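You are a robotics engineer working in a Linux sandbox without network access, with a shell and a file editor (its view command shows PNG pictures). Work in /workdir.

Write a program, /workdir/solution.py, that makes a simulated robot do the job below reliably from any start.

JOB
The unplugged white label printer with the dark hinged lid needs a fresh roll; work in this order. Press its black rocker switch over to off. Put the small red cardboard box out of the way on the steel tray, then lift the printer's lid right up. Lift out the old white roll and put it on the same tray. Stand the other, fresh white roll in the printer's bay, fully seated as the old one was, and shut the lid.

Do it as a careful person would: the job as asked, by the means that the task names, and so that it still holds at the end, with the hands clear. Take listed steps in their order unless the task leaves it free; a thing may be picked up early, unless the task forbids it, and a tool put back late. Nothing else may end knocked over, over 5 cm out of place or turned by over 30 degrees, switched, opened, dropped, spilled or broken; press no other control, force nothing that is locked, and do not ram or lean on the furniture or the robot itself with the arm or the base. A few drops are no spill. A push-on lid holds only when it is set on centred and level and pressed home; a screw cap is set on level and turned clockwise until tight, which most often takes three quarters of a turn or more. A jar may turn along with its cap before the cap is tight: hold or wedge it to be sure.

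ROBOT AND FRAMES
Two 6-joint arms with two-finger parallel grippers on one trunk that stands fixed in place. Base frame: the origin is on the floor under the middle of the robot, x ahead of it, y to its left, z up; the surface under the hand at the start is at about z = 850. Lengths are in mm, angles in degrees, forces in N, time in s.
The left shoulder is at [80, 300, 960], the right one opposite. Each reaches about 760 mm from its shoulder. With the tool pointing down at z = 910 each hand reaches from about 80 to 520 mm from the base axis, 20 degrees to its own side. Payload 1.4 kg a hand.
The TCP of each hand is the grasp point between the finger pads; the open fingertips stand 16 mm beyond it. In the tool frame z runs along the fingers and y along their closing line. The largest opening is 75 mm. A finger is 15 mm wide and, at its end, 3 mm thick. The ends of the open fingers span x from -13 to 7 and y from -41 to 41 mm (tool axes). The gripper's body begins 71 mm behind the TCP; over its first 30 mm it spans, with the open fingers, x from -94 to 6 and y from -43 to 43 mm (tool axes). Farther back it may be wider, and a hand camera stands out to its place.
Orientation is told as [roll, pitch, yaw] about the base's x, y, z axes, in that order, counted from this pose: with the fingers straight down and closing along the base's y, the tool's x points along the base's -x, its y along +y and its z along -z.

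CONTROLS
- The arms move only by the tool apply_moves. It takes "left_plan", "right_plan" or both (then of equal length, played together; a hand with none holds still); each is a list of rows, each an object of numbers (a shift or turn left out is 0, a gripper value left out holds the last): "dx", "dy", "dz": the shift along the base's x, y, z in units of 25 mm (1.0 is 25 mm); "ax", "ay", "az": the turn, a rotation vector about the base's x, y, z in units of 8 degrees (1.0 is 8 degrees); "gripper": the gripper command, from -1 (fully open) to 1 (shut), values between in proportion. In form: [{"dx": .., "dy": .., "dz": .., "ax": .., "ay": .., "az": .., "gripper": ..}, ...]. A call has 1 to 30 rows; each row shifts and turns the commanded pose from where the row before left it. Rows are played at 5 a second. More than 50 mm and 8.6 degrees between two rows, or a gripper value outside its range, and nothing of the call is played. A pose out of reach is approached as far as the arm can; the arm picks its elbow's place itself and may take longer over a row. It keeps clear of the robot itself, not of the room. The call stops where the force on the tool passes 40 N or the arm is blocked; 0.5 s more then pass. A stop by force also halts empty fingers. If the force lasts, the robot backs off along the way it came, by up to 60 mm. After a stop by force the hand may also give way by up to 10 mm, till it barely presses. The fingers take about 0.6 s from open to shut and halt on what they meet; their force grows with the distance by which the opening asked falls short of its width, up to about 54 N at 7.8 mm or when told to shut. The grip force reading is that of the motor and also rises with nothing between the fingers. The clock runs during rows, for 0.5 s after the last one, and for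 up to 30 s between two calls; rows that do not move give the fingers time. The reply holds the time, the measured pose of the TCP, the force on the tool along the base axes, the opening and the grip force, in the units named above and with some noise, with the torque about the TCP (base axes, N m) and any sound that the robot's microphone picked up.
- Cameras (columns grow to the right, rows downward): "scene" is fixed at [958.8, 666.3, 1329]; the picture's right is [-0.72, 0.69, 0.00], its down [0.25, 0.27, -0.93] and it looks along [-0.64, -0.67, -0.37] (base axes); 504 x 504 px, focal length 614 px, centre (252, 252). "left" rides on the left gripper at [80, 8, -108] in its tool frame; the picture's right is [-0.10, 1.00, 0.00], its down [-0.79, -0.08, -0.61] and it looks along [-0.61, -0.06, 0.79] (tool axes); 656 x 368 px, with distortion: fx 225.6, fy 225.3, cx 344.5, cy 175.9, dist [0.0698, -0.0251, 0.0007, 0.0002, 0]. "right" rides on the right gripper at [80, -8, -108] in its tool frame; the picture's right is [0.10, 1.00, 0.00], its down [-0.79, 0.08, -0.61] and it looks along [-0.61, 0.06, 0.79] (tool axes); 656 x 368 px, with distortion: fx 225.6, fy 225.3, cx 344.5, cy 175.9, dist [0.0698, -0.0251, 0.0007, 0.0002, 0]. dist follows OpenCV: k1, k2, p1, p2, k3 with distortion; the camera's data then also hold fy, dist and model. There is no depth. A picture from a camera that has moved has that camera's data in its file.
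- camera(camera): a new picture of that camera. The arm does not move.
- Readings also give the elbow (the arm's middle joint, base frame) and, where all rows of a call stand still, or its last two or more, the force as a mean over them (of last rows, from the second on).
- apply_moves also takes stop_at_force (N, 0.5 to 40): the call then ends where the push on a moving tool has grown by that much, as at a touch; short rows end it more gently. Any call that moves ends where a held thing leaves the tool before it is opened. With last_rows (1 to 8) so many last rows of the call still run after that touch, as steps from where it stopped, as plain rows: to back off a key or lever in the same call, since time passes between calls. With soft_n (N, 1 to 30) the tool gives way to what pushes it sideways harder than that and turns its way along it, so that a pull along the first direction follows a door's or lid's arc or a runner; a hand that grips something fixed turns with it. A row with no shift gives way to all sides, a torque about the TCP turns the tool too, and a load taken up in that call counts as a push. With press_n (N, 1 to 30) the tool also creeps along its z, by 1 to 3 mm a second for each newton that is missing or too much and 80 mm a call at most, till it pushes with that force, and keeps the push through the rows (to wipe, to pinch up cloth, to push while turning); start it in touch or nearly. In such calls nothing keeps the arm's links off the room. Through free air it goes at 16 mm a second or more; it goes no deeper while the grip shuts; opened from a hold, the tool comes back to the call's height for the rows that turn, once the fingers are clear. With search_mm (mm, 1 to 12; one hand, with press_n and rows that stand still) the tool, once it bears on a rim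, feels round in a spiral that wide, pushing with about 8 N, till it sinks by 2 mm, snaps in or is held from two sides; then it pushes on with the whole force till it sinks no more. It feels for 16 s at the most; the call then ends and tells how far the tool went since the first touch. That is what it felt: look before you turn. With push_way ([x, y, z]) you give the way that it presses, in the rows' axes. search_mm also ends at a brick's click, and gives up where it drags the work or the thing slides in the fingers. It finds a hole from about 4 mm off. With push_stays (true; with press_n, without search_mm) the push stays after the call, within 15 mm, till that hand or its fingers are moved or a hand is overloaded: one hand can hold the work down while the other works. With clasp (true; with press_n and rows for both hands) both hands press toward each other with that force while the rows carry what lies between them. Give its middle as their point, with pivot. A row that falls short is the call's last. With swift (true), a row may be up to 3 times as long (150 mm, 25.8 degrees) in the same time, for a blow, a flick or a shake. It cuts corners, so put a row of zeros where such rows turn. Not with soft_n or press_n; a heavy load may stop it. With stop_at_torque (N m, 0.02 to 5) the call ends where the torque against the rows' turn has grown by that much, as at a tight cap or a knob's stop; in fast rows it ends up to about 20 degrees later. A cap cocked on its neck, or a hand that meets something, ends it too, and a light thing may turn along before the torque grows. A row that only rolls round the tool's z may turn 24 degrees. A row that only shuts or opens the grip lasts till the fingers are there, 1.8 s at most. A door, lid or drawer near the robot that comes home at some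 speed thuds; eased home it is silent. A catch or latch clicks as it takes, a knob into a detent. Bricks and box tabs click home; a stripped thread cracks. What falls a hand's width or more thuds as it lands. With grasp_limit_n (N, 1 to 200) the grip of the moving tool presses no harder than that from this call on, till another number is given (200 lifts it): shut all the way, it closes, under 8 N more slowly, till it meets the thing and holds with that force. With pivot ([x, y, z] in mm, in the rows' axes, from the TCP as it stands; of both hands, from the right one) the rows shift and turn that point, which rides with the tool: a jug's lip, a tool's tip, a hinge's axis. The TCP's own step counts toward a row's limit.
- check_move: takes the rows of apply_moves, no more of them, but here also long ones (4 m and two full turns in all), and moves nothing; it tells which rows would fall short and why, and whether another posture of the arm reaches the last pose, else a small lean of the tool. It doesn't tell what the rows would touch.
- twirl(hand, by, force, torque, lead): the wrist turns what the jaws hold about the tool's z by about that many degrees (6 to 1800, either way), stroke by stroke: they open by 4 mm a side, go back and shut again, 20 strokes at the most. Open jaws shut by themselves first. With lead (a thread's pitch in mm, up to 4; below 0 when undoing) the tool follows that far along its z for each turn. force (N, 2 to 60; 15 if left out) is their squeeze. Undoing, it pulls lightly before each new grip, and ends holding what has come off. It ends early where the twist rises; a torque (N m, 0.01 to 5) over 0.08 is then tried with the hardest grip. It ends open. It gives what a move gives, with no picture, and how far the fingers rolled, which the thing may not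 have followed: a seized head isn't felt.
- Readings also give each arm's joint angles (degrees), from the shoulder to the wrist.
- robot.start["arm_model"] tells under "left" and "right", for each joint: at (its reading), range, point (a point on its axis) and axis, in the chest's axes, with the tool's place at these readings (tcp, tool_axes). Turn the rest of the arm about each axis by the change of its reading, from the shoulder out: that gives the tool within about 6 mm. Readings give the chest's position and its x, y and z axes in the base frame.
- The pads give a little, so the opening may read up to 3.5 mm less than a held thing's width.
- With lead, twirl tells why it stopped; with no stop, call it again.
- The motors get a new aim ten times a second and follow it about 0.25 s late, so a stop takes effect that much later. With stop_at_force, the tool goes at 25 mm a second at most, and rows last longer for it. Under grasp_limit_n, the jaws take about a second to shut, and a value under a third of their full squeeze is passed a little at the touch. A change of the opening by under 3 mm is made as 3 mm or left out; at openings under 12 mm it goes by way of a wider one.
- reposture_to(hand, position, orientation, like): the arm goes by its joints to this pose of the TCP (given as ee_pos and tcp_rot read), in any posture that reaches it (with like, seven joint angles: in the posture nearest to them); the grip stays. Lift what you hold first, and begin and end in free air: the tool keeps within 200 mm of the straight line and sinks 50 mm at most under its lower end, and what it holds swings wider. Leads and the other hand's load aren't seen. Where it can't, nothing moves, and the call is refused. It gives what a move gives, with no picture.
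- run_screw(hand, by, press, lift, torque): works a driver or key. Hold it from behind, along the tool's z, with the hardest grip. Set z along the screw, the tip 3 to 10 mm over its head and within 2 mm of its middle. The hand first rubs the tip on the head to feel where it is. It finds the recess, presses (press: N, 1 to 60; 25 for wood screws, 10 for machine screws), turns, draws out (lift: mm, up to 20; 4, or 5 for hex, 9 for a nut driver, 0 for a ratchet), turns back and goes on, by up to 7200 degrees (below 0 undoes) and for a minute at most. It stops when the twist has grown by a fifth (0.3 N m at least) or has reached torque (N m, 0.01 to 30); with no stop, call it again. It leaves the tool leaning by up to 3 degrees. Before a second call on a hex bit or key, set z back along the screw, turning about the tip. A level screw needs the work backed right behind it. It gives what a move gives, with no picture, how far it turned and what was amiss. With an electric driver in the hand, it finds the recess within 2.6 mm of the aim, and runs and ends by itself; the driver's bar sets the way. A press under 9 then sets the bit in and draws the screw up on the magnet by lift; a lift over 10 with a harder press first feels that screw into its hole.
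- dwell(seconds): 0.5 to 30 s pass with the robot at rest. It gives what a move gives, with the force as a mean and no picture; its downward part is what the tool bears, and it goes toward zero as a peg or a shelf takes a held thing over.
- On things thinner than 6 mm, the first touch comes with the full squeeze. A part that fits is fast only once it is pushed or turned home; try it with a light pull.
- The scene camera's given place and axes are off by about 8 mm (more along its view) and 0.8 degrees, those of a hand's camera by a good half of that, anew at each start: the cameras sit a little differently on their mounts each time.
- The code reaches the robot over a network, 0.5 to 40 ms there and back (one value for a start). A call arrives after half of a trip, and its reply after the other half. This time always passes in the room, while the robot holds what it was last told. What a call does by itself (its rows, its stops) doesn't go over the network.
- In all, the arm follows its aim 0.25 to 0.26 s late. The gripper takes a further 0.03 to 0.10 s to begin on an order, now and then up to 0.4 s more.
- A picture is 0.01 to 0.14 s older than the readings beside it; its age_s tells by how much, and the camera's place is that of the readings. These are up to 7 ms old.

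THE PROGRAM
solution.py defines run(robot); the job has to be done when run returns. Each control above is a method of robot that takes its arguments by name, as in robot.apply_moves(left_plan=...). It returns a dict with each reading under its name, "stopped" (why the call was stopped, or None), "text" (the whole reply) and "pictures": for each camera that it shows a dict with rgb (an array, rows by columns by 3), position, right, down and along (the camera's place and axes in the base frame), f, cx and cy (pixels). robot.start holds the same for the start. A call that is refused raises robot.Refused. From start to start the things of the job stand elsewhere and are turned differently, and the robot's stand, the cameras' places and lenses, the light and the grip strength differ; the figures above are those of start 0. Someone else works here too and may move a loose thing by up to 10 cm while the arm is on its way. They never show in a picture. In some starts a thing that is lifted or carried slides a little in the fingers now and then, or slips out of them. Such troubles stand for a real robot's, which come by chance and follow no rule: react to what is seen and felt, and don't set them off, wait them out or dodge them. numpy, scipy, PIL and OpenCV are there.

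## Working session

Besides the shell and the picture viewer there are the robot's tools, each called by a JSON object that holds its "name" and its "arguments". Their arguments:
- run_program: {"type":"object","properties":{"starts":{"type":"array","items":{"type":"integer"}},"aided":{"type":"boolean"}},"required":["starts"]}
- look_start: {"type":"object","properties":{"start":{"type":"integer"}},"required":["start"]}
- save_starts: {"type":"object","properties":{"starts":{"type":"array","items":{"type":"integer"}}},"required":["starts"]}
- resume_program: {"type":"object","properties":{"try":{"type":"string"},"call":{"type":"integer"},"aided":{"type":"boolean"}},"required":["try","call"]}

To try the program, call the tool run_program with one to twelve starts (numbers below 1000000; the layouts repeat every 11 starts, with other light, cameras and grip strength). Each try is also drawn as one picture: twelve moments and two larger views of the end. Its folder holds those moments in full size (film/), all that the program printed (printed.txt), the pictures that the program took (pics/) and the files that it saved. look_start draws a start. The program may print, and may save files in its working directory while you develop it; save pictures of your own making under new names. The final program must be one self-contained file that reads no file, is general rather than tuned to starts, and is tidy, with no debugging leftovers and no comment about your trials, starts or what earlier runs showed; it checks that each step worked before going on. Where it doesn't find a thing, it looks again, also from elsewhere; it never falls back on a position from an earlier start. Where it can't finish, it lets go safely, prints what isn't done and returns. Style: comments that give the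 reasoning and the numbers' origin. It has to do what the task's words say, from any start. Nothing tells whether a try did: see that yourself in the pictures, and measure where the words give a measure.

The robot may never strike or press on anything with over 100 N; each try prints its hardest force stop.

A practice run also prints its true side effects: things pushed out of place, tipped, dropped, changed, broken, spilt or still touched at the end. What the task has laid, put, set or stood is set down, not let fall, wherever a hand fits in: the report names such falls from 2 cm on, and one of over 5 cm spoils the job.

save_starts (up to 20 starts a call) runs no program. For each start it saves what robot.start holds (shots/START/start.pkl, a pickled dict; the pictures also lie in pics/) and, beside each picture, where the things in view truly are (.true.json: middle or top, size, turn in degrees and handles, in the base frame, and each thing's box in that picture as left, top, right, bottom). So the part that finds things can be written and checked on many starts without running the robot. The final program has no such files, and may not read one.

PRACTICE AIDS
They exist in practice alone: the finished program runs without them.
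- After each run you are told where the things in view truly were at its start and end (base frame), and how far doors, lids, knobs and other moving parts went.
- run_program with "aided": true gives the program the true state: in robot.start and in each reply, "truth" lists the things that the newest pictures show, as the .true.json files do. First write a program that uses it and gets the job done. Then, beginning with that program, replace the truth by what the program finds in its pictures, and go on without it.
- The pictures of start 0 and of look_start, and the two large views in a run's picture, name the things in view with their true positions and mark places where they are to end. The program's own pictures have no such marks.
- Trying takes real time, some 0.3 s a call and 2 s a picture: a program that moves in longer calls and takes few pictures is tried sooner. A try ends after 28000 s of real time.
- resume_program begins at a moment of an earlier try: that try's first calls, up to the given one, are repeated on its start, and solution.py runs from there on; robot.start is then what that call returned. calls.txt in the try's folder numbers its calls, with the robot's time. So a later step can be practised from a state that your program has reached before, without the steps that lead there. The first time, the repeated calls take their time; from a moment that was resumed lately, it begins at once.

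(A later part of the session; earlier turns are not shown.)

```bash
cd /workdir; cat > dev/base.py <<'EOF'
import numpy as np, pickle
from scipy.spatial.transform import Rotation as Rot
np.set_printoptions(precision=1,suppress=True,linewidth=200)
R0=np.diag([-1.,1,-1])
def tool(az,tilt,roll=0):
    return (Rot.from_euler('z',az,degrees=True)*Rot.from_euler('y',-tilt,degrees=True)).as_matrix()@R0@Rot.from_euler('z',roll,degrees=True).as_matrix()
def rv(R): return Rot.from_matrix(R).as_rotvec(degrees=True)
def mat(v): return Rot.from_rotvec(v,degrees=True).as_matrix()
LOG=[]
class Arm:
    def __init__(s,robot,hand):
        s.robot=robot; s.hand=hand; s.take(robot.start); s.cR,s.cp=s.R.copy(),s.p.copy()
    def take(s,r):
        s.r=r; h=s.hand
        s.p=np.array(r[h+'_ee_pos'],float); s.R=Rot.from_euler('xyz',r[h+'_tcp_rot'],degrees=True).as_matrix()@R0
        s.f=np.array(r[h+'_contact_force']); s.w=r[h+'_gripper_width']
    def rows(s,rows,tag='',**kw):
        r=s.robot.apply_moves(**{s.hand+'_plan':rows},**kw); s.take(r)
        print(tag,s.hand,'t',r['time'],'p',s.p,'err',s.p-s.cp,'rerr',rv(s.R@s.cR.T),'F',s.f,'w',s.w,r[s.hand+'_finger_force'],'stop',r['stopped'],list(r['pictures']))
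        return r
    def go(s,R,p,step=25,astep=6,grip=None,tag='',hold=0,**kw):
        p=np.array(p,float); d=p-s.cp; w=rv(R@s.cR.T)
        n=int(max(1,np.ceil(np.linalg.norm(d)/step),np.ceil(np.linalg.norm(w)/astep)))
        row=dict(zip(('dx','dy','dz','ax','ay','az'),map(float,np.r_[d/n/25,w/n/8])))
        if grip is not None: row['gripper']=grip
        s.cR,s.cp=R,p
        rows=[row]*n+[{'dx':0.}]*hold
        while rows:
            r=s.rows(rows[:30],tag,**kw); rows=rows[30:]
        return r
    def snap(s,name,cam=None):
        r=s.robot.camera(camera=cam or s.hand); s.take(r)
        LOG.append((name,{k:v for k,v in r.items()}))
        return r
def save():
    pickle.dump(LOG,open('log.pkl','wb'))
EOF
cat > dev/e1.py <<'EOF'
def run(robot):
    T={t['name']:t for t in robot.start['truth']}
    P=np.array(T['label printer']['centre']); P[2]=850
    a=Arm(robot,'right'); l=Arm(robot,'left')
    LOG.append(('start',dict(robot.start)))
    r=a.go(tool(0,0),a.p+[-20,0,150]); print(r['text']); print(r.keys())
    for i in range(3): a.rows([{'dx':0.}]*2,'still')
    r=a.snap('up'); print(r['text'])
    l.go(tool(0,0),l.p+[0,0,150])
    l.snap('lup')
    a.snap('scene','scene')
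    views=[(30,10,[-60,-130,200]),(30,20,[-20,-130,130]),(45,30,[0,-100,110]),(70,30,[20,-100,100]),(10,30,[10,-110,100]),(10,35,[0,-80,180]),(30,30,[-20,20,200]),(10,45,[-80,30,180]),(5,45,[-100,30,110]),(5,20,[-90,30,190]),(10,10,[-80,-100,200])]
    for i,(az,t,d) in enumerate(views):
        a.go(tool(az,t),P+d,tag=f'v{i}',hold=2,grip=1 if i%2 else -1)
        a.snap(f'v{i}')
    a.snap('scene2','scene')
    a.go(tool(0,0),[350,-300,1020])
    for i,(az,t,d) in enumerate([(-30,20,[-50,200,200]),(-40,35,[-20,90,200]),(-10,40,[-80,80,190]),(0,10,[-60,300,200])]):
        l.go(tool(az,t),P+d,tag=f'l{i}',hold=2,grip=1 if i%2 else -1)
        l.snap(f'l{i}')
    save()
EOF
cat dev/base.py dev/e1.py > solution.py
```

```text
(no output)
```

{"name": "run_program", "arguments": {"starts": [3], "aided": true}}

```text
start 3: the program crashed; ended at 5 s after 5 calls; force stops 0; side effects: none; picture: runs/003_start3/film.png
truly, at the start (base frame, mm): label printer power switch middle [562.0, -177.0, 888.0], turned to 7.0 degrees (shut -7.0, open 7.0); spare parts box middle [530.0, -28.0, 984.0], turned -41.0 degrees; steel tray middle [509.0, 250.0, 862.0], turned 153.0 degrees; label printer lid middle [520.0, -37.0, 959.0], turned to -0.0 degrees (shut 0.0, open 100.0); label roll middle [557.0, -283.0, 873.0], turned -164.0 degrees; label roll bay top [520.0, -35.0, 909.0], turned 0.0 degrees; label printer print key middle [528.0, -183.0, 882.0], slid to -0.0 (shut 0.0, open 3.0); label printer middle [520.0, -90.0, 890.0], turned 0.0 degrees; label printer cord middle [544.0, 59.0, 888.0]; green-capped vial middle [706.0, -294.0, 869.0], turned -105.0 degrees; tablet dish middle [705.0, 330.0, 857.0], turned -90.0 degrees; label drawer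 middle [674.0, -290.0, 721.0], slid to 0.0 (shut 0.0, open 458.0); vial drawer middle [674.0, 270.0, 721.0], slid to 0.0 (shut 0.0, open 458.0); red vial rack middle [720.0, -350.0, 858.0], turned -90.0 degrees; label printer plug middle [620.0, 60.0, 872.0], turned -89.0 degrees; crimp-top vial middle [706.0, -178.0, 869.0], turned -90.0 degrees
truly, at the end (base frame, mm): label printer power switch middle [562.0, -177.0, 888.0], turned to 7.0 degrees (shut -7.0, open 7.0); spare parts box middle [530.0, -28.0, 984.0], turned -41.0 degrees; steel tray middle [509.0, 250.0, 862.0], turned 153.0 degrees; label printer lid middle [520.0, -37.0, 959.0], turned to -0.0 degrees (shut 0.0, open 100.0); label roll middle [557.0, -283.0, 873.0], turned -164.0 degrees; label roll bay top [520.0, -35.0, 909.0], turned 0.0 degrees; label printer print key middle [528.0, -183.0, 882.0], slid to -0.0 (shut 0.0, open 3.0); label printer cord middle [544.0, 59.0, 888.0]; label printer middle [520.0, -90.0, 890.0], turned 0.0 degrees; tablet dish middle [705.0, 330.0, 857.0], turned -90.0 degrees; vial drawer middle [674.0, 270.0, 721.0], slid to 0.0 (shut 0.0, open 458.0); label printer plug middle [620.0, 60.0, 872.0], turned -89.0 degrees; weighing dish middle [720.0, 210.0, 857.0], turned -90.0 degrees; green-capped vial middle [706.0, -294.0, 869.0], turned -105.0 degrees; check weight middle [720.0, 460.0, 868.0], turned -90.0 degrees; red vial rack middle [720.0, -350.0, 858.0], turned -90.0 degrees
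truly, parts that move: label printer power switch turns from -7 (shut) to 7 (open) degrees: 7 at the start, 7 to 7 on the way, 7 at the end; label printer lid turns from 0 (shut) to 100 (open) degrees: -0 at the start, -0 to -0 on the way, -0 at the end; label printer print key slides from 0 (shut) to 3 (open) mm: -0 at the start, -0 to -0 on the way, -0 at the end; label drawer slides from 0 (shut) to 458 (open) mm: 0 at the start, 0 to 0 on the way, 0 at the end; vial drawer slides from 0 (shut) to 458 (open) mm: 0 at the start, 0 to 0 on the way, 0 at the end
p None []
time: 2.0
left_ee_pos: [398.1, 303.1, 885.9]
left_tcp_rot: [0.3, -0.3, 0.0]
left_contact_force: [0.2, -0.5, -0.3]
left_ft_torque: [-0.01, 0.04, 0.0]
left_gripper_width: 74.9
left_finger_force: 0.0
left_joint angles: [-0.3, 26.6, 0.0, 93.1, 60.0, 90.3, -0.3]
left_elbow: [198.0, 301.0, 1196.0]
right_ee_pos: [382.9, -303.6, 1010.7]
right_tcp_rot: [-0.3, 0.3, -0.2]
right_contact_force: [0.2, 0.1, -1.0]
right_ft_torque: [-0.03, -0.09, -0.05]
right_gripper_width: 74.9
right_finger_force: 0.1
right_joint angles: [-0.5, 22.3, 0.0, 70.9, 87.1, 90.3, -0.3]
right_elbow: [180.1, -300.8, 1203.8]
right hand out of reach, approached as far as the arm can: row 7 (row 7: joint 4 at its end (1 is at the shoulder); short by 17.0 mm and 0.0 degrees)
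right joints allow a turn about the tool's z of: [120.0, -120.0]
chest position: [0.1, -0.1, 960.0]
chest axes: [[1.0, 0.0, 0.0], [0.0, 1.0, 0.0], [0.0, 0.0, 1.0]]
dict_keys(['stopped', 'text', 'time', 'left_ee_pos', 'left_tcp_rot', 'left_contact_force', 'left_ft_torque', 'left_gripper_width', 'left_finger_force', 'left_joint angles', 'left_elbow', 'right_ee_pos', 'right_tcp_rot', 'right_contact_force', 'right_ft_torque', 'right_gripper_width', 'right_finger_force', 'right_joint angles', 'right_elbow', 'right hand out of reach, approached as far as the arm can', "right joints allow a turn about the tool's z of", 'chest position', 'chest axes', 'truth', 'pictures'])
still right t 2.9 p [ 383.  -303.6 1010.7] err [  4.2  -0.7 -23.7] rerr [-0.3  0.2 -0.2] F [ 0.4  0.6 -1.5] w 74.9 0.1 stop None []
still right t 3.8 p [ 383.  -303.6 1010.7] err [  4.2  -0.7 -23.7] rerr [-0.3  0.2 -0.2] F [ 0.4 -0.2 -2.7] w 74.9 0.0 stop None []
still right t 4.7 p [ 383.  -303.6 1010.8] err [  4.2  -0.7 -23.6] rerr [-0.3  0.2 -0.2] F [ 0.3 -0.7 -2.5] w 74.9 0.1 stop None []
Traceback (most recent call last):
  File "solution.py", line 44, in run
    r=a.snap('up'); print(r['text'])
  File "solution.py", line 32, in snap
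    r=s.robot.camera(camera=cam or s.hand); s.take(r)
                                            ~~~~~~^^^
  File "solution.py", line 15, in take
    s.p=np.array(r[h+'_ee_pos'],float); s.R=Rot.from_euler('xyz',r[h+'_tcp_rot'],degrees=True).as_matrix()@R0
                 ~^^^^^^^^^^^^^
KeyError: 'right_ee_pos'
```

```bash
cd /workdir; python3 - <<'EOF'
s=open('dev/base.py').read()
s=s.replace("r=s.robot.camera(camera=cam or s.hand); s.take(r)\n        LOG.append((name,{k:v for k,v in r.items()}))","r=s.robot.camera(camera=cam or s.hand)\n        LOG.append((name,{**s.r,**r}))")
open('dev/base.py','w').write(s)
s=open('dev/e1.py').read()
s=s.replace("r=a.go(tool(0,0),a.p+[-20,0,150]); print(r['text']); print(r.keys())","r=a.go(tool(0,15),a.p+[-20,0,150])")
s=s.replace("l.go(tool(0,0),l.p+[0,0,150])","l.go(tool(0,15),l.p+[0,0,150])").replace("a.go(tool(0,0),[350,-300,1020])","a.go(tool(0,15),[350,-300,1020])")
s=s.replace("(30,10,[-60,-130,200])","(30,25,[-60,-130,200])").replace("(5,20,[-90,30,190]),(10,10,[-80,-100,200])","(5,35,[-90,30,190]),(10,20,[-80,-100,200])").replace("(30,30,[-20,20,200])","(30,42,[-20,20,200])").replace("(-30,20,[-50,200,200]),(-40,35,[-20,90,200]),(-10,40,[-80,80,190]),(0,10,[-60,300,200])","(-30,25,[-50,200,200]),(-40,42,[-20,90,200]),(-10,45,[-80,80,190]),(0,20,[-60,300,200])")
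s=s.replace("print(r['text'])","print(r['text'],r.keys())")
open('dev/e1.py','w').write(s)
EOF
cat dev/base.py dev/e1.py > solution.py
```

```text
(no output)
```

{"name": "run_program", "arguments": {"starts": [3], "aided": true}}

```text
start 3: the program ran to its end; ended at 39 s after 40 calls; force stops 0; side effects: none; picture: runs/004_start3/film.png
truly, at the start (base frame, mm): label printer power switch middle [562.0, -177.0, 888.0], turned to 7.0 degrees (shut -7.0, open 7.0); spare parts box middle [530.0, -28.0, 984.0], turned -41.0 degrees; steel tray middle [509.0, 250.0, 862.0], turned 153.0 degrees; label printer lid middle [520.0, -37.0, 959.0], turned to -0.0 degrees (shut 0.0, open 100.0); label roll middle [557.0, -283.0, 873.0], turned -164.0 degrees; label roll bay top [520.0, -35.0, 909.0], turned 0.0 degrees; label printer print key middle [528.0, -183.0, 882.0], slid to -0.0 (shut 0.0, open 3.0); label printer middle [520.0, -90.0, 890.0], turned 0.0 degrees; label printer cord middle [544.0, 59.0, 888.0]; green-capped vial middle [706.0, -294.0, 869.0], turned -105.0 degrees; tablet dish middle [705.0, 330.0, 857.0], turned -90.0 degrees; label drawer middle [674.0, -290.0, 721.0], slid to 0.0 (shut 0.0, open 458.0); vial drawer middle [674.0, 270.0, 721.0], slid to 0.0 (shut 0.0, open 458.0); red vial rack middle [720.0, -350.0, 858.0], turned -90.0 degrees; label printer plug middle [620.0, 60.0, 872.0], turned -89.0 degrees; crimp-top vial middle [706.0, -178.0, 869.0], turned -90.0 degrees
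truly, at the end (base frame, mm): label printer power switch middle [562.0, -177.0, 888.0], turned to 7.0 degrees (shut -7.0, open 7.0); spare parts box middle [530.0, -28.0, 984.0], turned -41.0 degrees; steel tray middle [509.0, 250.0, 862.0], turned 153.0 degrees; label printer lid middle [520.0, -37.0, 959.0], turned to -0.0 degrees (shut 0.0, open 100.0); label roll middle [557.0, -283.0, 873.0], turned -164.0 degrees; label roll bay top [520.0, -35.0, 909.0], turned 0.0 degrees; label printer cord middle [544.0, 59.0, 888.0]; label printer print key middle [528.0, -183.0, 882.0], slid to -0.0 (shut 0.0, open 3.0); label printer plug middle [620.0, 60.0, 872.0], turned -89.0 degrees; label printer middle [520.0, -90.0, 890.0], turned 0.0 degrees; weighing dish middle [720.0, 210.0, 857.0], turned -90.0 degrees; tablet dish middle [705.0, 330.0, 857.0], turned -90.0 degrees; beaker middle [720.0, 40.0, 885.0], turned -90.0 degrees; green-capped vial middle [706.0, -294.0, 869.0], turned -105.0 degrees; green-capped vial middle [706.0, -322.0, 869.0], turned -81.0 degrees; green-capped vial middle [706.0, -350.0, 869.0], turned -94.0 degrees
truly, parts that move: label printer power switch turns from -7 (shut) to 7 (open) degrees: 7 at the start, 7 to 7 on the way, 7 at the end; label printer lid turns from 0 (shut) to 100 (open) degrees: -0 at the start, -0 to -0 on the way, -0 at the end; label printer print key slides from 0 (shut) to 3 (open) mm: -0 at the start, -0 to -0 on the way, -0 at the end; label drawer slides from 0 (shut) to 458 (open) mm: 0 at the start, 0 to 0 on the way, 0 at the end; vial drawer slides from 0 (shut) to 458 (open) mm: 0 at the start, 0 to 0 on the way, 0 at the end
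 F [ 0.2  0.8 -1.5] w 74.9 0.1 stop None []
still right t 3.8 p [ 378.8 -304.  1028.7] err [ 0.  -1.1 -5.7] rerr [-0.3  0.7  0. ] F [ 0.2  0.  -2.6] w 74.9 0.0 stop None []
still right t 4.7 p [ 378.9 -304.1 1028.7] err [ 0.1 -1.2 -5.7] rerr [-0.3  0.7  0. ] F [ 0.1 -0.5 -2.5] w 74.9 0.1 stop None []
taken dict_keys(['stopped', 'text', 'taken', 'truth', 'pictures'])
 left t 6.6 p [ 397.8  302.4 1030.4] err [-0.2 -0.4 -5.5] rerr [ 0.1  1.  -0.1] F [-0.2 -0.5 -2.8] w 74.9 0.1 stop None []
v0 right t 8.8 p [ 458.3 -222.5 1050.8] err [-1.7 -2.5  0.8] rerr [-0.2 -0.1 -0.6] F [-3.1 -0.5 -2.9] w 74.9 0.1 stop None []
v1 right t 10.5 p [ 495.8 -219.8  981.5] err [-4.2  0.2  1.5] rerr [ 0.3  0.3 -0.2] F [-6.5 -0.8 -1.7] w 0.0 44.3 stop None []
v2 right t 12.2 p [ 519.6 -193.2  953.8] err [-0.4 -3.2 -6.2] rerr [-0.5  0.8 -0.6] F [ 5.7 -0.3  0.7] w 74.5 0.0 stop None []
v3 right t 14.1 p [ 539.6 -190.   953.3] err [-0.4  0.   3.3] rerr [-0.2 -0.6 -0.4] F [-2.4  0.4 -0.3] w 0.0 32.5 stop None []
v4 right t 17.3 p [ 530.2 -201.   944.6] err [ 0.2 -1.  -5.4] rerr [-0.1  0.8  0.1] F [5.5 0.2 1.6] w 74.9 0.1 stop None []
v5 right t 19.0 p [ 521.5 -170.8 1023. ] err [ 1.5 -0.8 -7. ] rerr [-0.2  1.   0.1] F [ 1.6  0.4 -0.2] w 0.0 44.8 stop None []
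v6 right t 20.9 p [ 499.5  -72.3 1041.9] err [-0.5 -2.3 -8.1] rerr [-0.6  1.  -0.5] F [ 2.   0.  -0.4] w 74.5 0.0 stop None []
v7 right t 22.7 p [ 441.7  -61.  1025.8] err [ 1.7 -1.  -4.2] rerr [-0.4  0.7  0.3] F [4.  3.7 3.5] w 0.0 44.1 stop None []
v8 right t 24.2 p [420.1 -61.2 959.8] err [ 0.1 -1.2 -0.2] rerr [-0.3  0.5  0.2] F [3.  2.3 0.9] w 74.9 0.1 stop None []
v9 right t 25.9 p [ 428.5  -60.  1042.9] err [-1.5  0.   2.9] rerr [-0.1 -0.4  0.3] F [-3.3 -2.8 -2.3] w 0.0 44.3 stop None []
v10 right t 28.1 p [ 438.7 -189.6 1051. ] err [-1.3  0.4  1. ] rerr [ 0.1 -0.7 -0.1] F [-3.9 -0.5 -3.2] w 74.5 0.1 stop None []
 right t 29.8 p [ 348.9 -299.9 1018.4] err [-1.1  0.1 -1.6] rerr [-0.2  0.4 -0.1] F [3.9 0.7 3.4] w 74.5 0.1 stop None []
l0 left t 32.5 p [ 469.3  112.7 1052.1] err [-0.7  2.7  2.1] rerr [-0.1 -0.3  0.4] F [-6.4  2.6 -4.9] w 74.9 0.2 stop None []
l1 left t 34.5 p [ 500.9    2.4 1054.3] err [0.9 2.4 4.3] rerr [-0.  -0.2  0.6] F [ 0.7 -0.4  1.7] w 0.0 40.9 stop None []
l2 left t 36.6 p [ 443.8  -10.9 1036.2] err [ 3.8 -0.9 -3.8] rerr [ 0.3  0.2 -0.3] F [ 3.5 -3.8  2.1] w 74.9 0.0 stop None []
l3 left t 39.3 p [ 459.   208.7 1052.5] err [-1.  -1.3  2.5] rerr [ 0.2 -0.4  0.2] F [-4.7  0.6 -3. ] w 0.0 44.3 stop None []
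```

```bash
cd /workdir; ls -R runs | head -120; cat runs/*/printed.txt | tail -40
```

```text
runs:
003_start3
004_start3

runs/003_start3:
calls.txt
film
film.png
pics
printed.txt
solution.py

runs/003_start3/film:
00_0s.png
01_0s.png
02_0s.png
03_0s.png
04_0s.png
05_0s.png
06_5s.png
07_5s.png
08_5s.png
09_5s.png
10_5s.png
11_5s.png

runs/003_start3/pics:
000_left.json
000_left.png
000_right.json
000_right.png
000_scene.json
000_scene.png
005_right.json
005_right.png

runs/004_start3:
calls.txt
film
film.png
log.pkl
pics
printed.txt
solution.py

runs/004_start3/film:
00_0s.png
01_7s.png
02_7s.png
03_7s.png
04_12s.png
05_17s.png
06_23s.png
07_28s.png
08_28s.png
09_28s.png
10_34s.png
11_39s.png

runs/004_start3/pics:
000_left.json
000_left.png
000_right.json
000_right.png
000_scene.json
000_scene.png
005_right.json
005_right.png
008_left.json
008_left.png
009_scene.json
009_scene.png
011_right.json
011_right.png
013_right.json
013_right.png
016_right.json
016_right.png
018_right.json
018_right.png
021_right.json
021_right.png
023_right.json
023_right.png
025_right.json
025_right.png
028_right.json
028_right.png
030_right.json
030_right.png
032_right.json
032_right.png
035_right.json
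035_right.png
036_scene.json
036_scene.png
039_left.json
039_left.png
042_left.json
042_left.png
044_left.json
044_left.png
046_left.json
046_left.png
dict_keys(['stopped', 'text', 'time', 'left_ee_pos', 'left_tcp_rot', 'left_contact_force', 'left_ft_torque', 'left_gripper_width', 'left_finger_force', 'left_joint angles', 'left_elbow', 'right_ee_pos', 'right_tcp_rot', 'right_contact_force', 'right_ft_torque', 'right_gripper_width', 'right_finger_force', 'right_joint angles', 'right_elbow', 'right hand out of reach, approached as far as the arm can', "right joints allow a turn about the tool's z of", 'chest position', 'chest axes', 'truth', 'pictures'])
still right t 2.9 p [ 383.  -303.6 1010.7] err [  4.2  -0.7 -23.7] rerr [-0.3  0.2 -0.2] F [ 0.4  0.6 -1.5] w 74.9 0.1 stop None []
still right t 3.8 p [ 383.  -303.6 1010.7] err [  4.2  -0.7 -23.7] rerr [-0.3  0.2 -0.2] F [ 0.4 -0.2 -2.7] w 74.9 0.0 stop None []
still right t 4.7 p [ 383.  -303.6 1010.8] err [  4.2  -0.7 -23.6] rerr [-0.3  0.2 -0.2] F [ 0.3 -0.7 -2.5] w 74.9 0.1 stop None []
Traceback (most recent call last):
  File "solution.py", line 44, in run
    r=a.snap('up'); print(r['text'])
  File "solution.py", line 32, in snap
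    r=s.robot.camera(camera=cam or s.hand); s.take(r)
                                            ~~~~~~^^^
  File "solution.py", line 15, in take
    s.p=np.array(r[h+'_ee_pos'],float); s.R=Rot.from_euler('xyz',r[h+'_tcp_rot'],degrees=True).as_matrix()@R0
                 ~^^^^^^^^^^^^^
KeyError: 'right_ee_pos'
 right t 1.9 p [ 378.8 -304.1 1028.6] err [ 0.  -1.2 -5.8] rerr [-0.3  0.7  0. ] F [-0.7  0.3 -1.8] w 74.9 0.1 stop None []
still right t 2.9 p [ 378.8 -304.  1028.6] err [ 0.  -1.1 -5.8] rerr [-0.3  0.7  0. ] F [ 0.2  0.8 -1.5] w 74.9 0.1 stop None []
still right t 3.8 p [ 378.8 -304.  1028.7] err [ 0.  -1.1 -5.7] rerr [-0.3  0.7  0. ] F [ 0.2  0.  -2.6] w 74.9 0.0 stop None []
still right t 4.7 p [ 378.9 -304.1 1028.7] err [ 0.1 -1.2 -5.7] rerr [-0.3  0.7  0. ] F [ 0.1 -0.5 -2.5] w 74.9 0.1 stop None []
taken dict_keys(['stopped', 'text', 'taken', 'truth', 'pictures'])
 left t 6.6 p [ 397.8  302.4 1030.4] err [-0.2 -0.4 -5.5] rerr [ 0.1  1.  -0.1] F [-0.2 -0.5 -2.8] w 74.9 0.1 stop None []
v0 right t 8.8 p [ 458.3 -222.5 1050.8] err [-1.7 -2.5  0.8] rerr [-0.2 -0.1 -0.6] F [-3.1 -0.5 -2.9] w 74.9 0.1 stop None []
v1 right t 10.5 p [ 495.8 -219.8  981.5] err [-4.2  0.2  1.5] rerr [ 0.3  0.3 -0.2] F [-6.5 -0.8 -1.7] w 0.0 44.3 stop None []
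v2 right t 12.2 p [ 519.6 -193.2  953.8] err [-0.4 -3.2 -6.2] rerr [-0.5  0.8 -0.6] F [ 5.7 -0.3  0.7] w 74.5 0.0 stop None []
v3 right t 14.1 p [ 539.6 -190.   953.3] err [-0.4  0.   3.3] rerr [-0.2 -0.6 -0.4] F [-2.4  0.4 -0.3] w 0.0 32.5 stop None []
v4 right t 17.3 p [ 530.2 -201.   944.6] err [ 0.2 -1.  -5.4] rerr [-0.1  0.8  0.1] F [5.5 0.2 1.6] w 74.9 0.1 stop None []
v5 right t 19.0 p [ 521.5 -170.8 1023. ] err [ 1.5 -0.8 -7. ] rerr [-0.2  1.   0.1] F [ 1.6  0.4 -0.2] w 0.0 44.8 stop None []
v6 right t 20.9 p [ 499.5  -72.3 1041.9] err [-0.5 -2.3 -8.1] rerr [-0.6  1.  -0.5] F [ 2.   0.  -0.4] w 74.5 0.0 stop None []
v7 right t 22.7 p [ 441.7  -61.  1025.8] err [ 1.7 -1.  -4.2] rerr [-0.4  0.7  0.3] F [4.  3.7 3.5] w 0.0 44.1 stop None []
v8 right t 24.2 p [420.1 -61.2 959.8] err [ 0.1 -1.2 -0.2] rerr [-0.3  0.5  0.2] F [3.  2.3 0.9] w 74.9 0.1 stop None []
v9 right t 25.9 p [ 428.5  -60.  1042.9] err [-1.5  0.   2.9] rerr [-0.1 -0.4  0.3] F [-3.3 -2.8 -2.3] w 0.0 44.3 stop None []
v10 right t 28.1 p [ 438.7 -189.6 1051. ] err [-1.3  0.4  1. ] rerr [ 0.1 -0.7 -0.1] F [-3.9 -0.5 -3.2] w 74.5 0.1 stop None []
 right t 29.8 p [ 348.9 -299.9 1018.4] err [-1.1  0.1 -1.6] rerr [-0.2  0.4 -0.1] F [3.9 0.7 3.4] w 74.5 0.1 stop None []
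l0 left t 32.5 p [ 469.3  112.7 1052.1] err [-0.7  2.7  2.1] rerr [-0.1 -0.3  0.4] F [-6.4  2.6 -4.9] w 74.9 0.2 stop None []
l1 left t 34.5 p [ 500.9    2.4 1054.3] err [0.9 2.4 4.3] rerr [-0.  -0.2  0.6] F [ 0.7 -0.4  1.7] w 0.0 40.9 stop None []
l2 left t 36.6 p [ 443.8  -10.9 1036.2] err [ 3.8 -0.9 -3.8] rerr [ 0.3  0.2 -0.3] F [ 3.5 -3.8  2.1] w 74.9 0.0 stop None []
l3 left t 39.3 p [ 459.   208.7 1052.5] err [-1.  -1.3  2.5] rerr [ 0.2 -0.4  0.2] F [-4.7  0.6 -3. ] w 0.0 44.3 stop None []
```

```bash
cd /workdir; cat > dev/mont.py <<'EOF'
import sys
from PIL import Image, ImageDraw
def mont(files,out,cols=3,scale=1):
    ims=[Image.open(f).convert('RGB') for f in files]
    w=int(max(i.width for i in ims)*scale);h=int(max(i.height for i in ims)*scale)
    W=Image.new('RGB',(w*cols,h*((len(ims)+cols-1)//cols)))
    for k,(i,f) in enumerate(zip(ims,files)):
        i=i.resize((int(i.width*scale),int(i.height*scale)),Image.LANCZOS)
        ImageDraw.Draw(i).text((3,3),'/'.join(f.split('/')[-3::2]),fill=(255,0,255))
        W.paste(i,(w*(k%cols),h*(k//cols)))
    W.save(out)
if __name__=='__main__':
    mont(sys.argv[4:],sys.argv[1],int(sys.argv[2]),float(sys.argv[3]))
EOF
cd runs/004_start3/pics; python3 /workdir/dev/mont.py /workdir/pics/m.png 3 1 005_right.png 01*_right.png 02*_right.png 03*_right.png 039_left.png 04*_left.png 008_left.png
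```

```text
(no output)
```

View /workdir/pics/m.png

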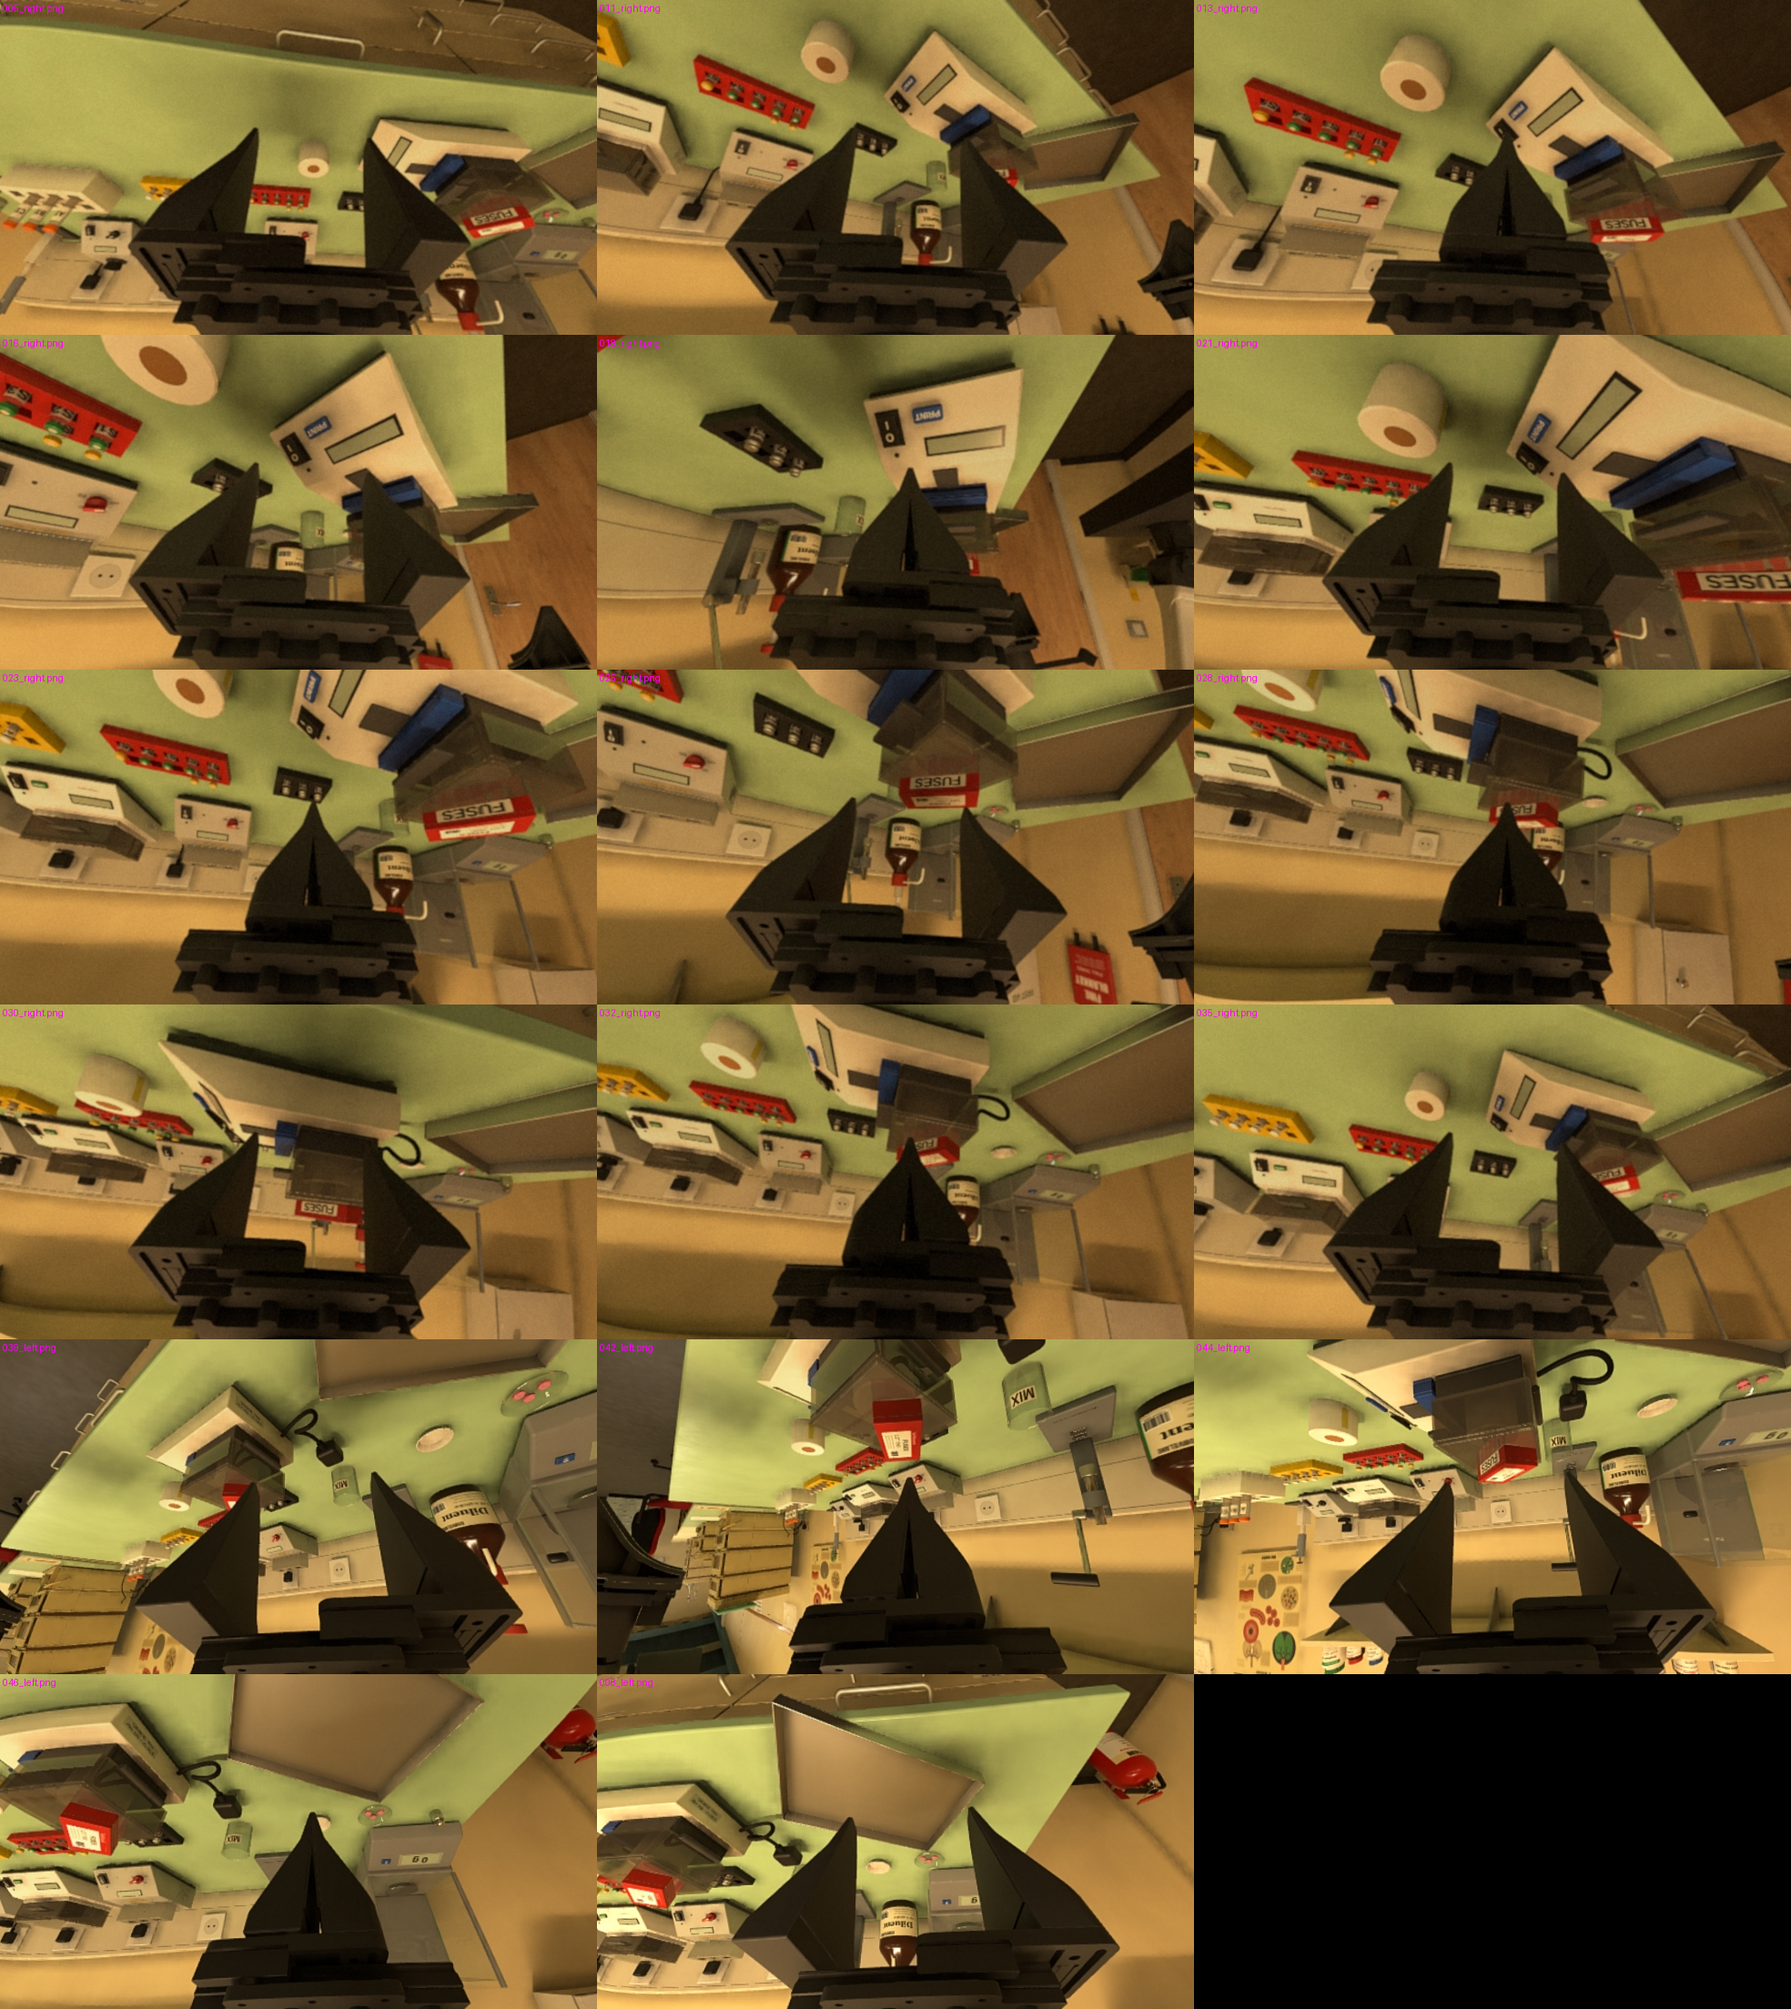

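View /workdir/runs/004_start3/film.png

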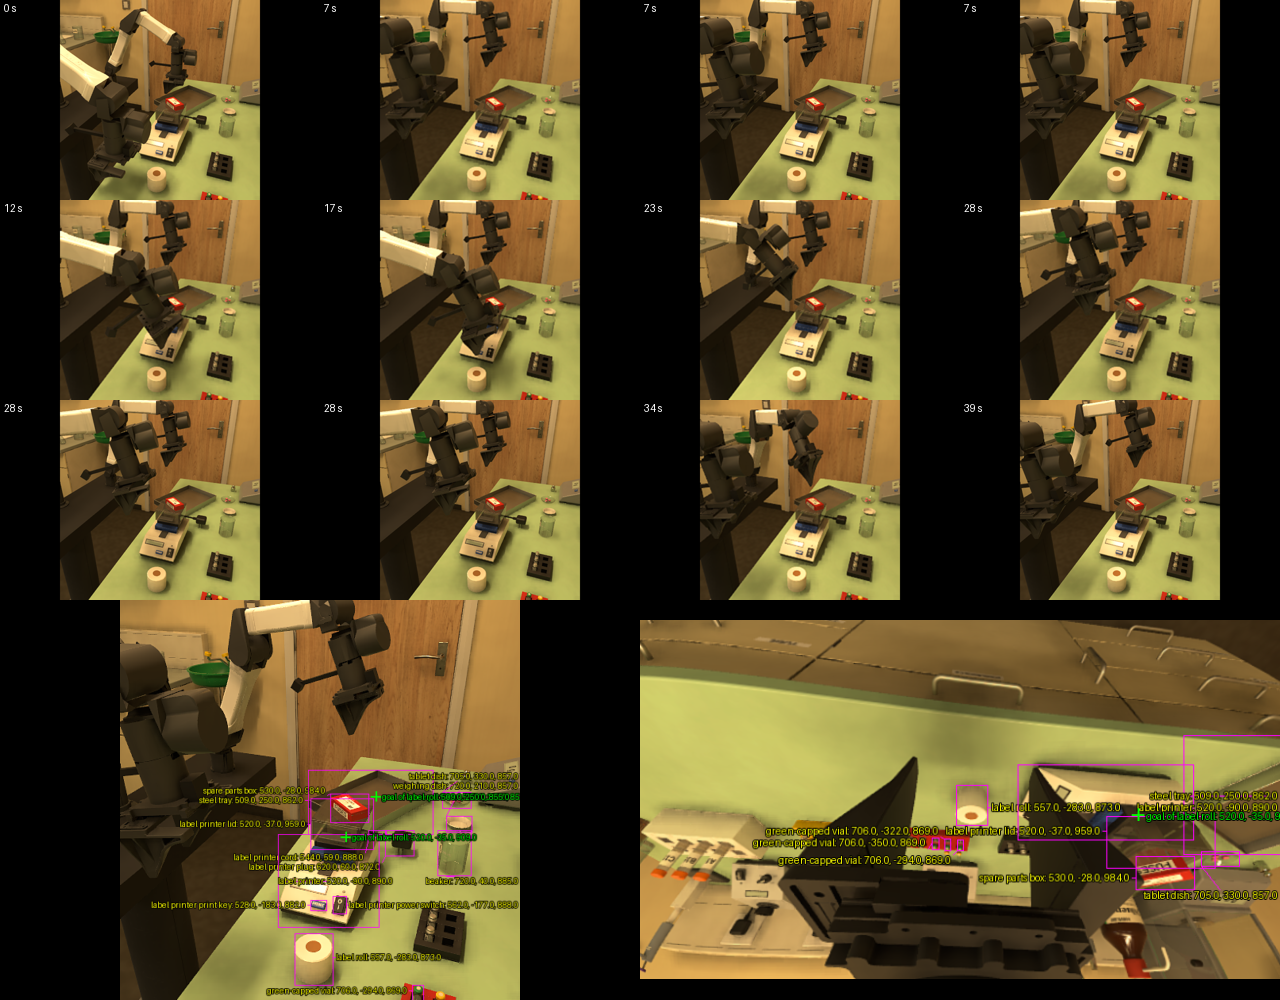

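```bash
cd /workdir; cat > dev/zoom.py <<'EOF'
import sys,numpy as np,cv2
def zoom(f,box,s,gamma=0.7,grid=True):
    im=cv2.imread(f) if isinstance(f,str) else f
    x0,y0,x1,y1=box
    c=cv2.resize(im[y0:y1,x0:x1],None,fx=s,fy=s,interpolation=cv2.INTER_CUBIC)
    c=(255*(c/255.)**gamma).astype(np.uint8)
    if grid:
        for x in range((x0+19)//20*20,x1,20):
            X=int((x-x0+.5)*s); cv2.line(c,(X,0),(X,10),(255,0,255),1); cv2.putText(c,str(x),(X-12,22),0,.4,(255,0,255),1)
            for y in range((y0+19)//20*20,y1,20): cv2.circle(c,(X,int((y-y0+.5)*s)),1,(255,0,255),-1)
        for y in range((y0+19)//20*20,y1,20):
            Y=int((y-y0+.5)*s); cv2.line(c,(0,Y),(10,Y),(255,0,255),1); cv2.putText(c,str(y),(12,Y+4),0,.4,(255,0,255),1)
    return c
if __name__=='__main__':
    cv2.imwrite(sys.argv[1],zoom(sys.argv[2],list(map(int,sys.argv[3:7])),float(sys.argv[7]),float(sys.argv[8]) if len(sys.argv)>8 else .7))
EOF
P=runs/004_start3/pics; python3 dev/zoom.py pics/z1.png $P/021_right.png 330 0 656 300 4.5 0.6;  python3 dev/zoom.py pics/z2.png $P/030_right.png 160 10 480 250 4.5 0.5; python3 dev/zoom.py pics/z3.png $P/044_left.png 110 0 480 170 4 0.6;python3 dev/zoom.py pics/z4.png $P/018_right.png 280 20 490 230 6 0.6
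```

```text
(no output)
```

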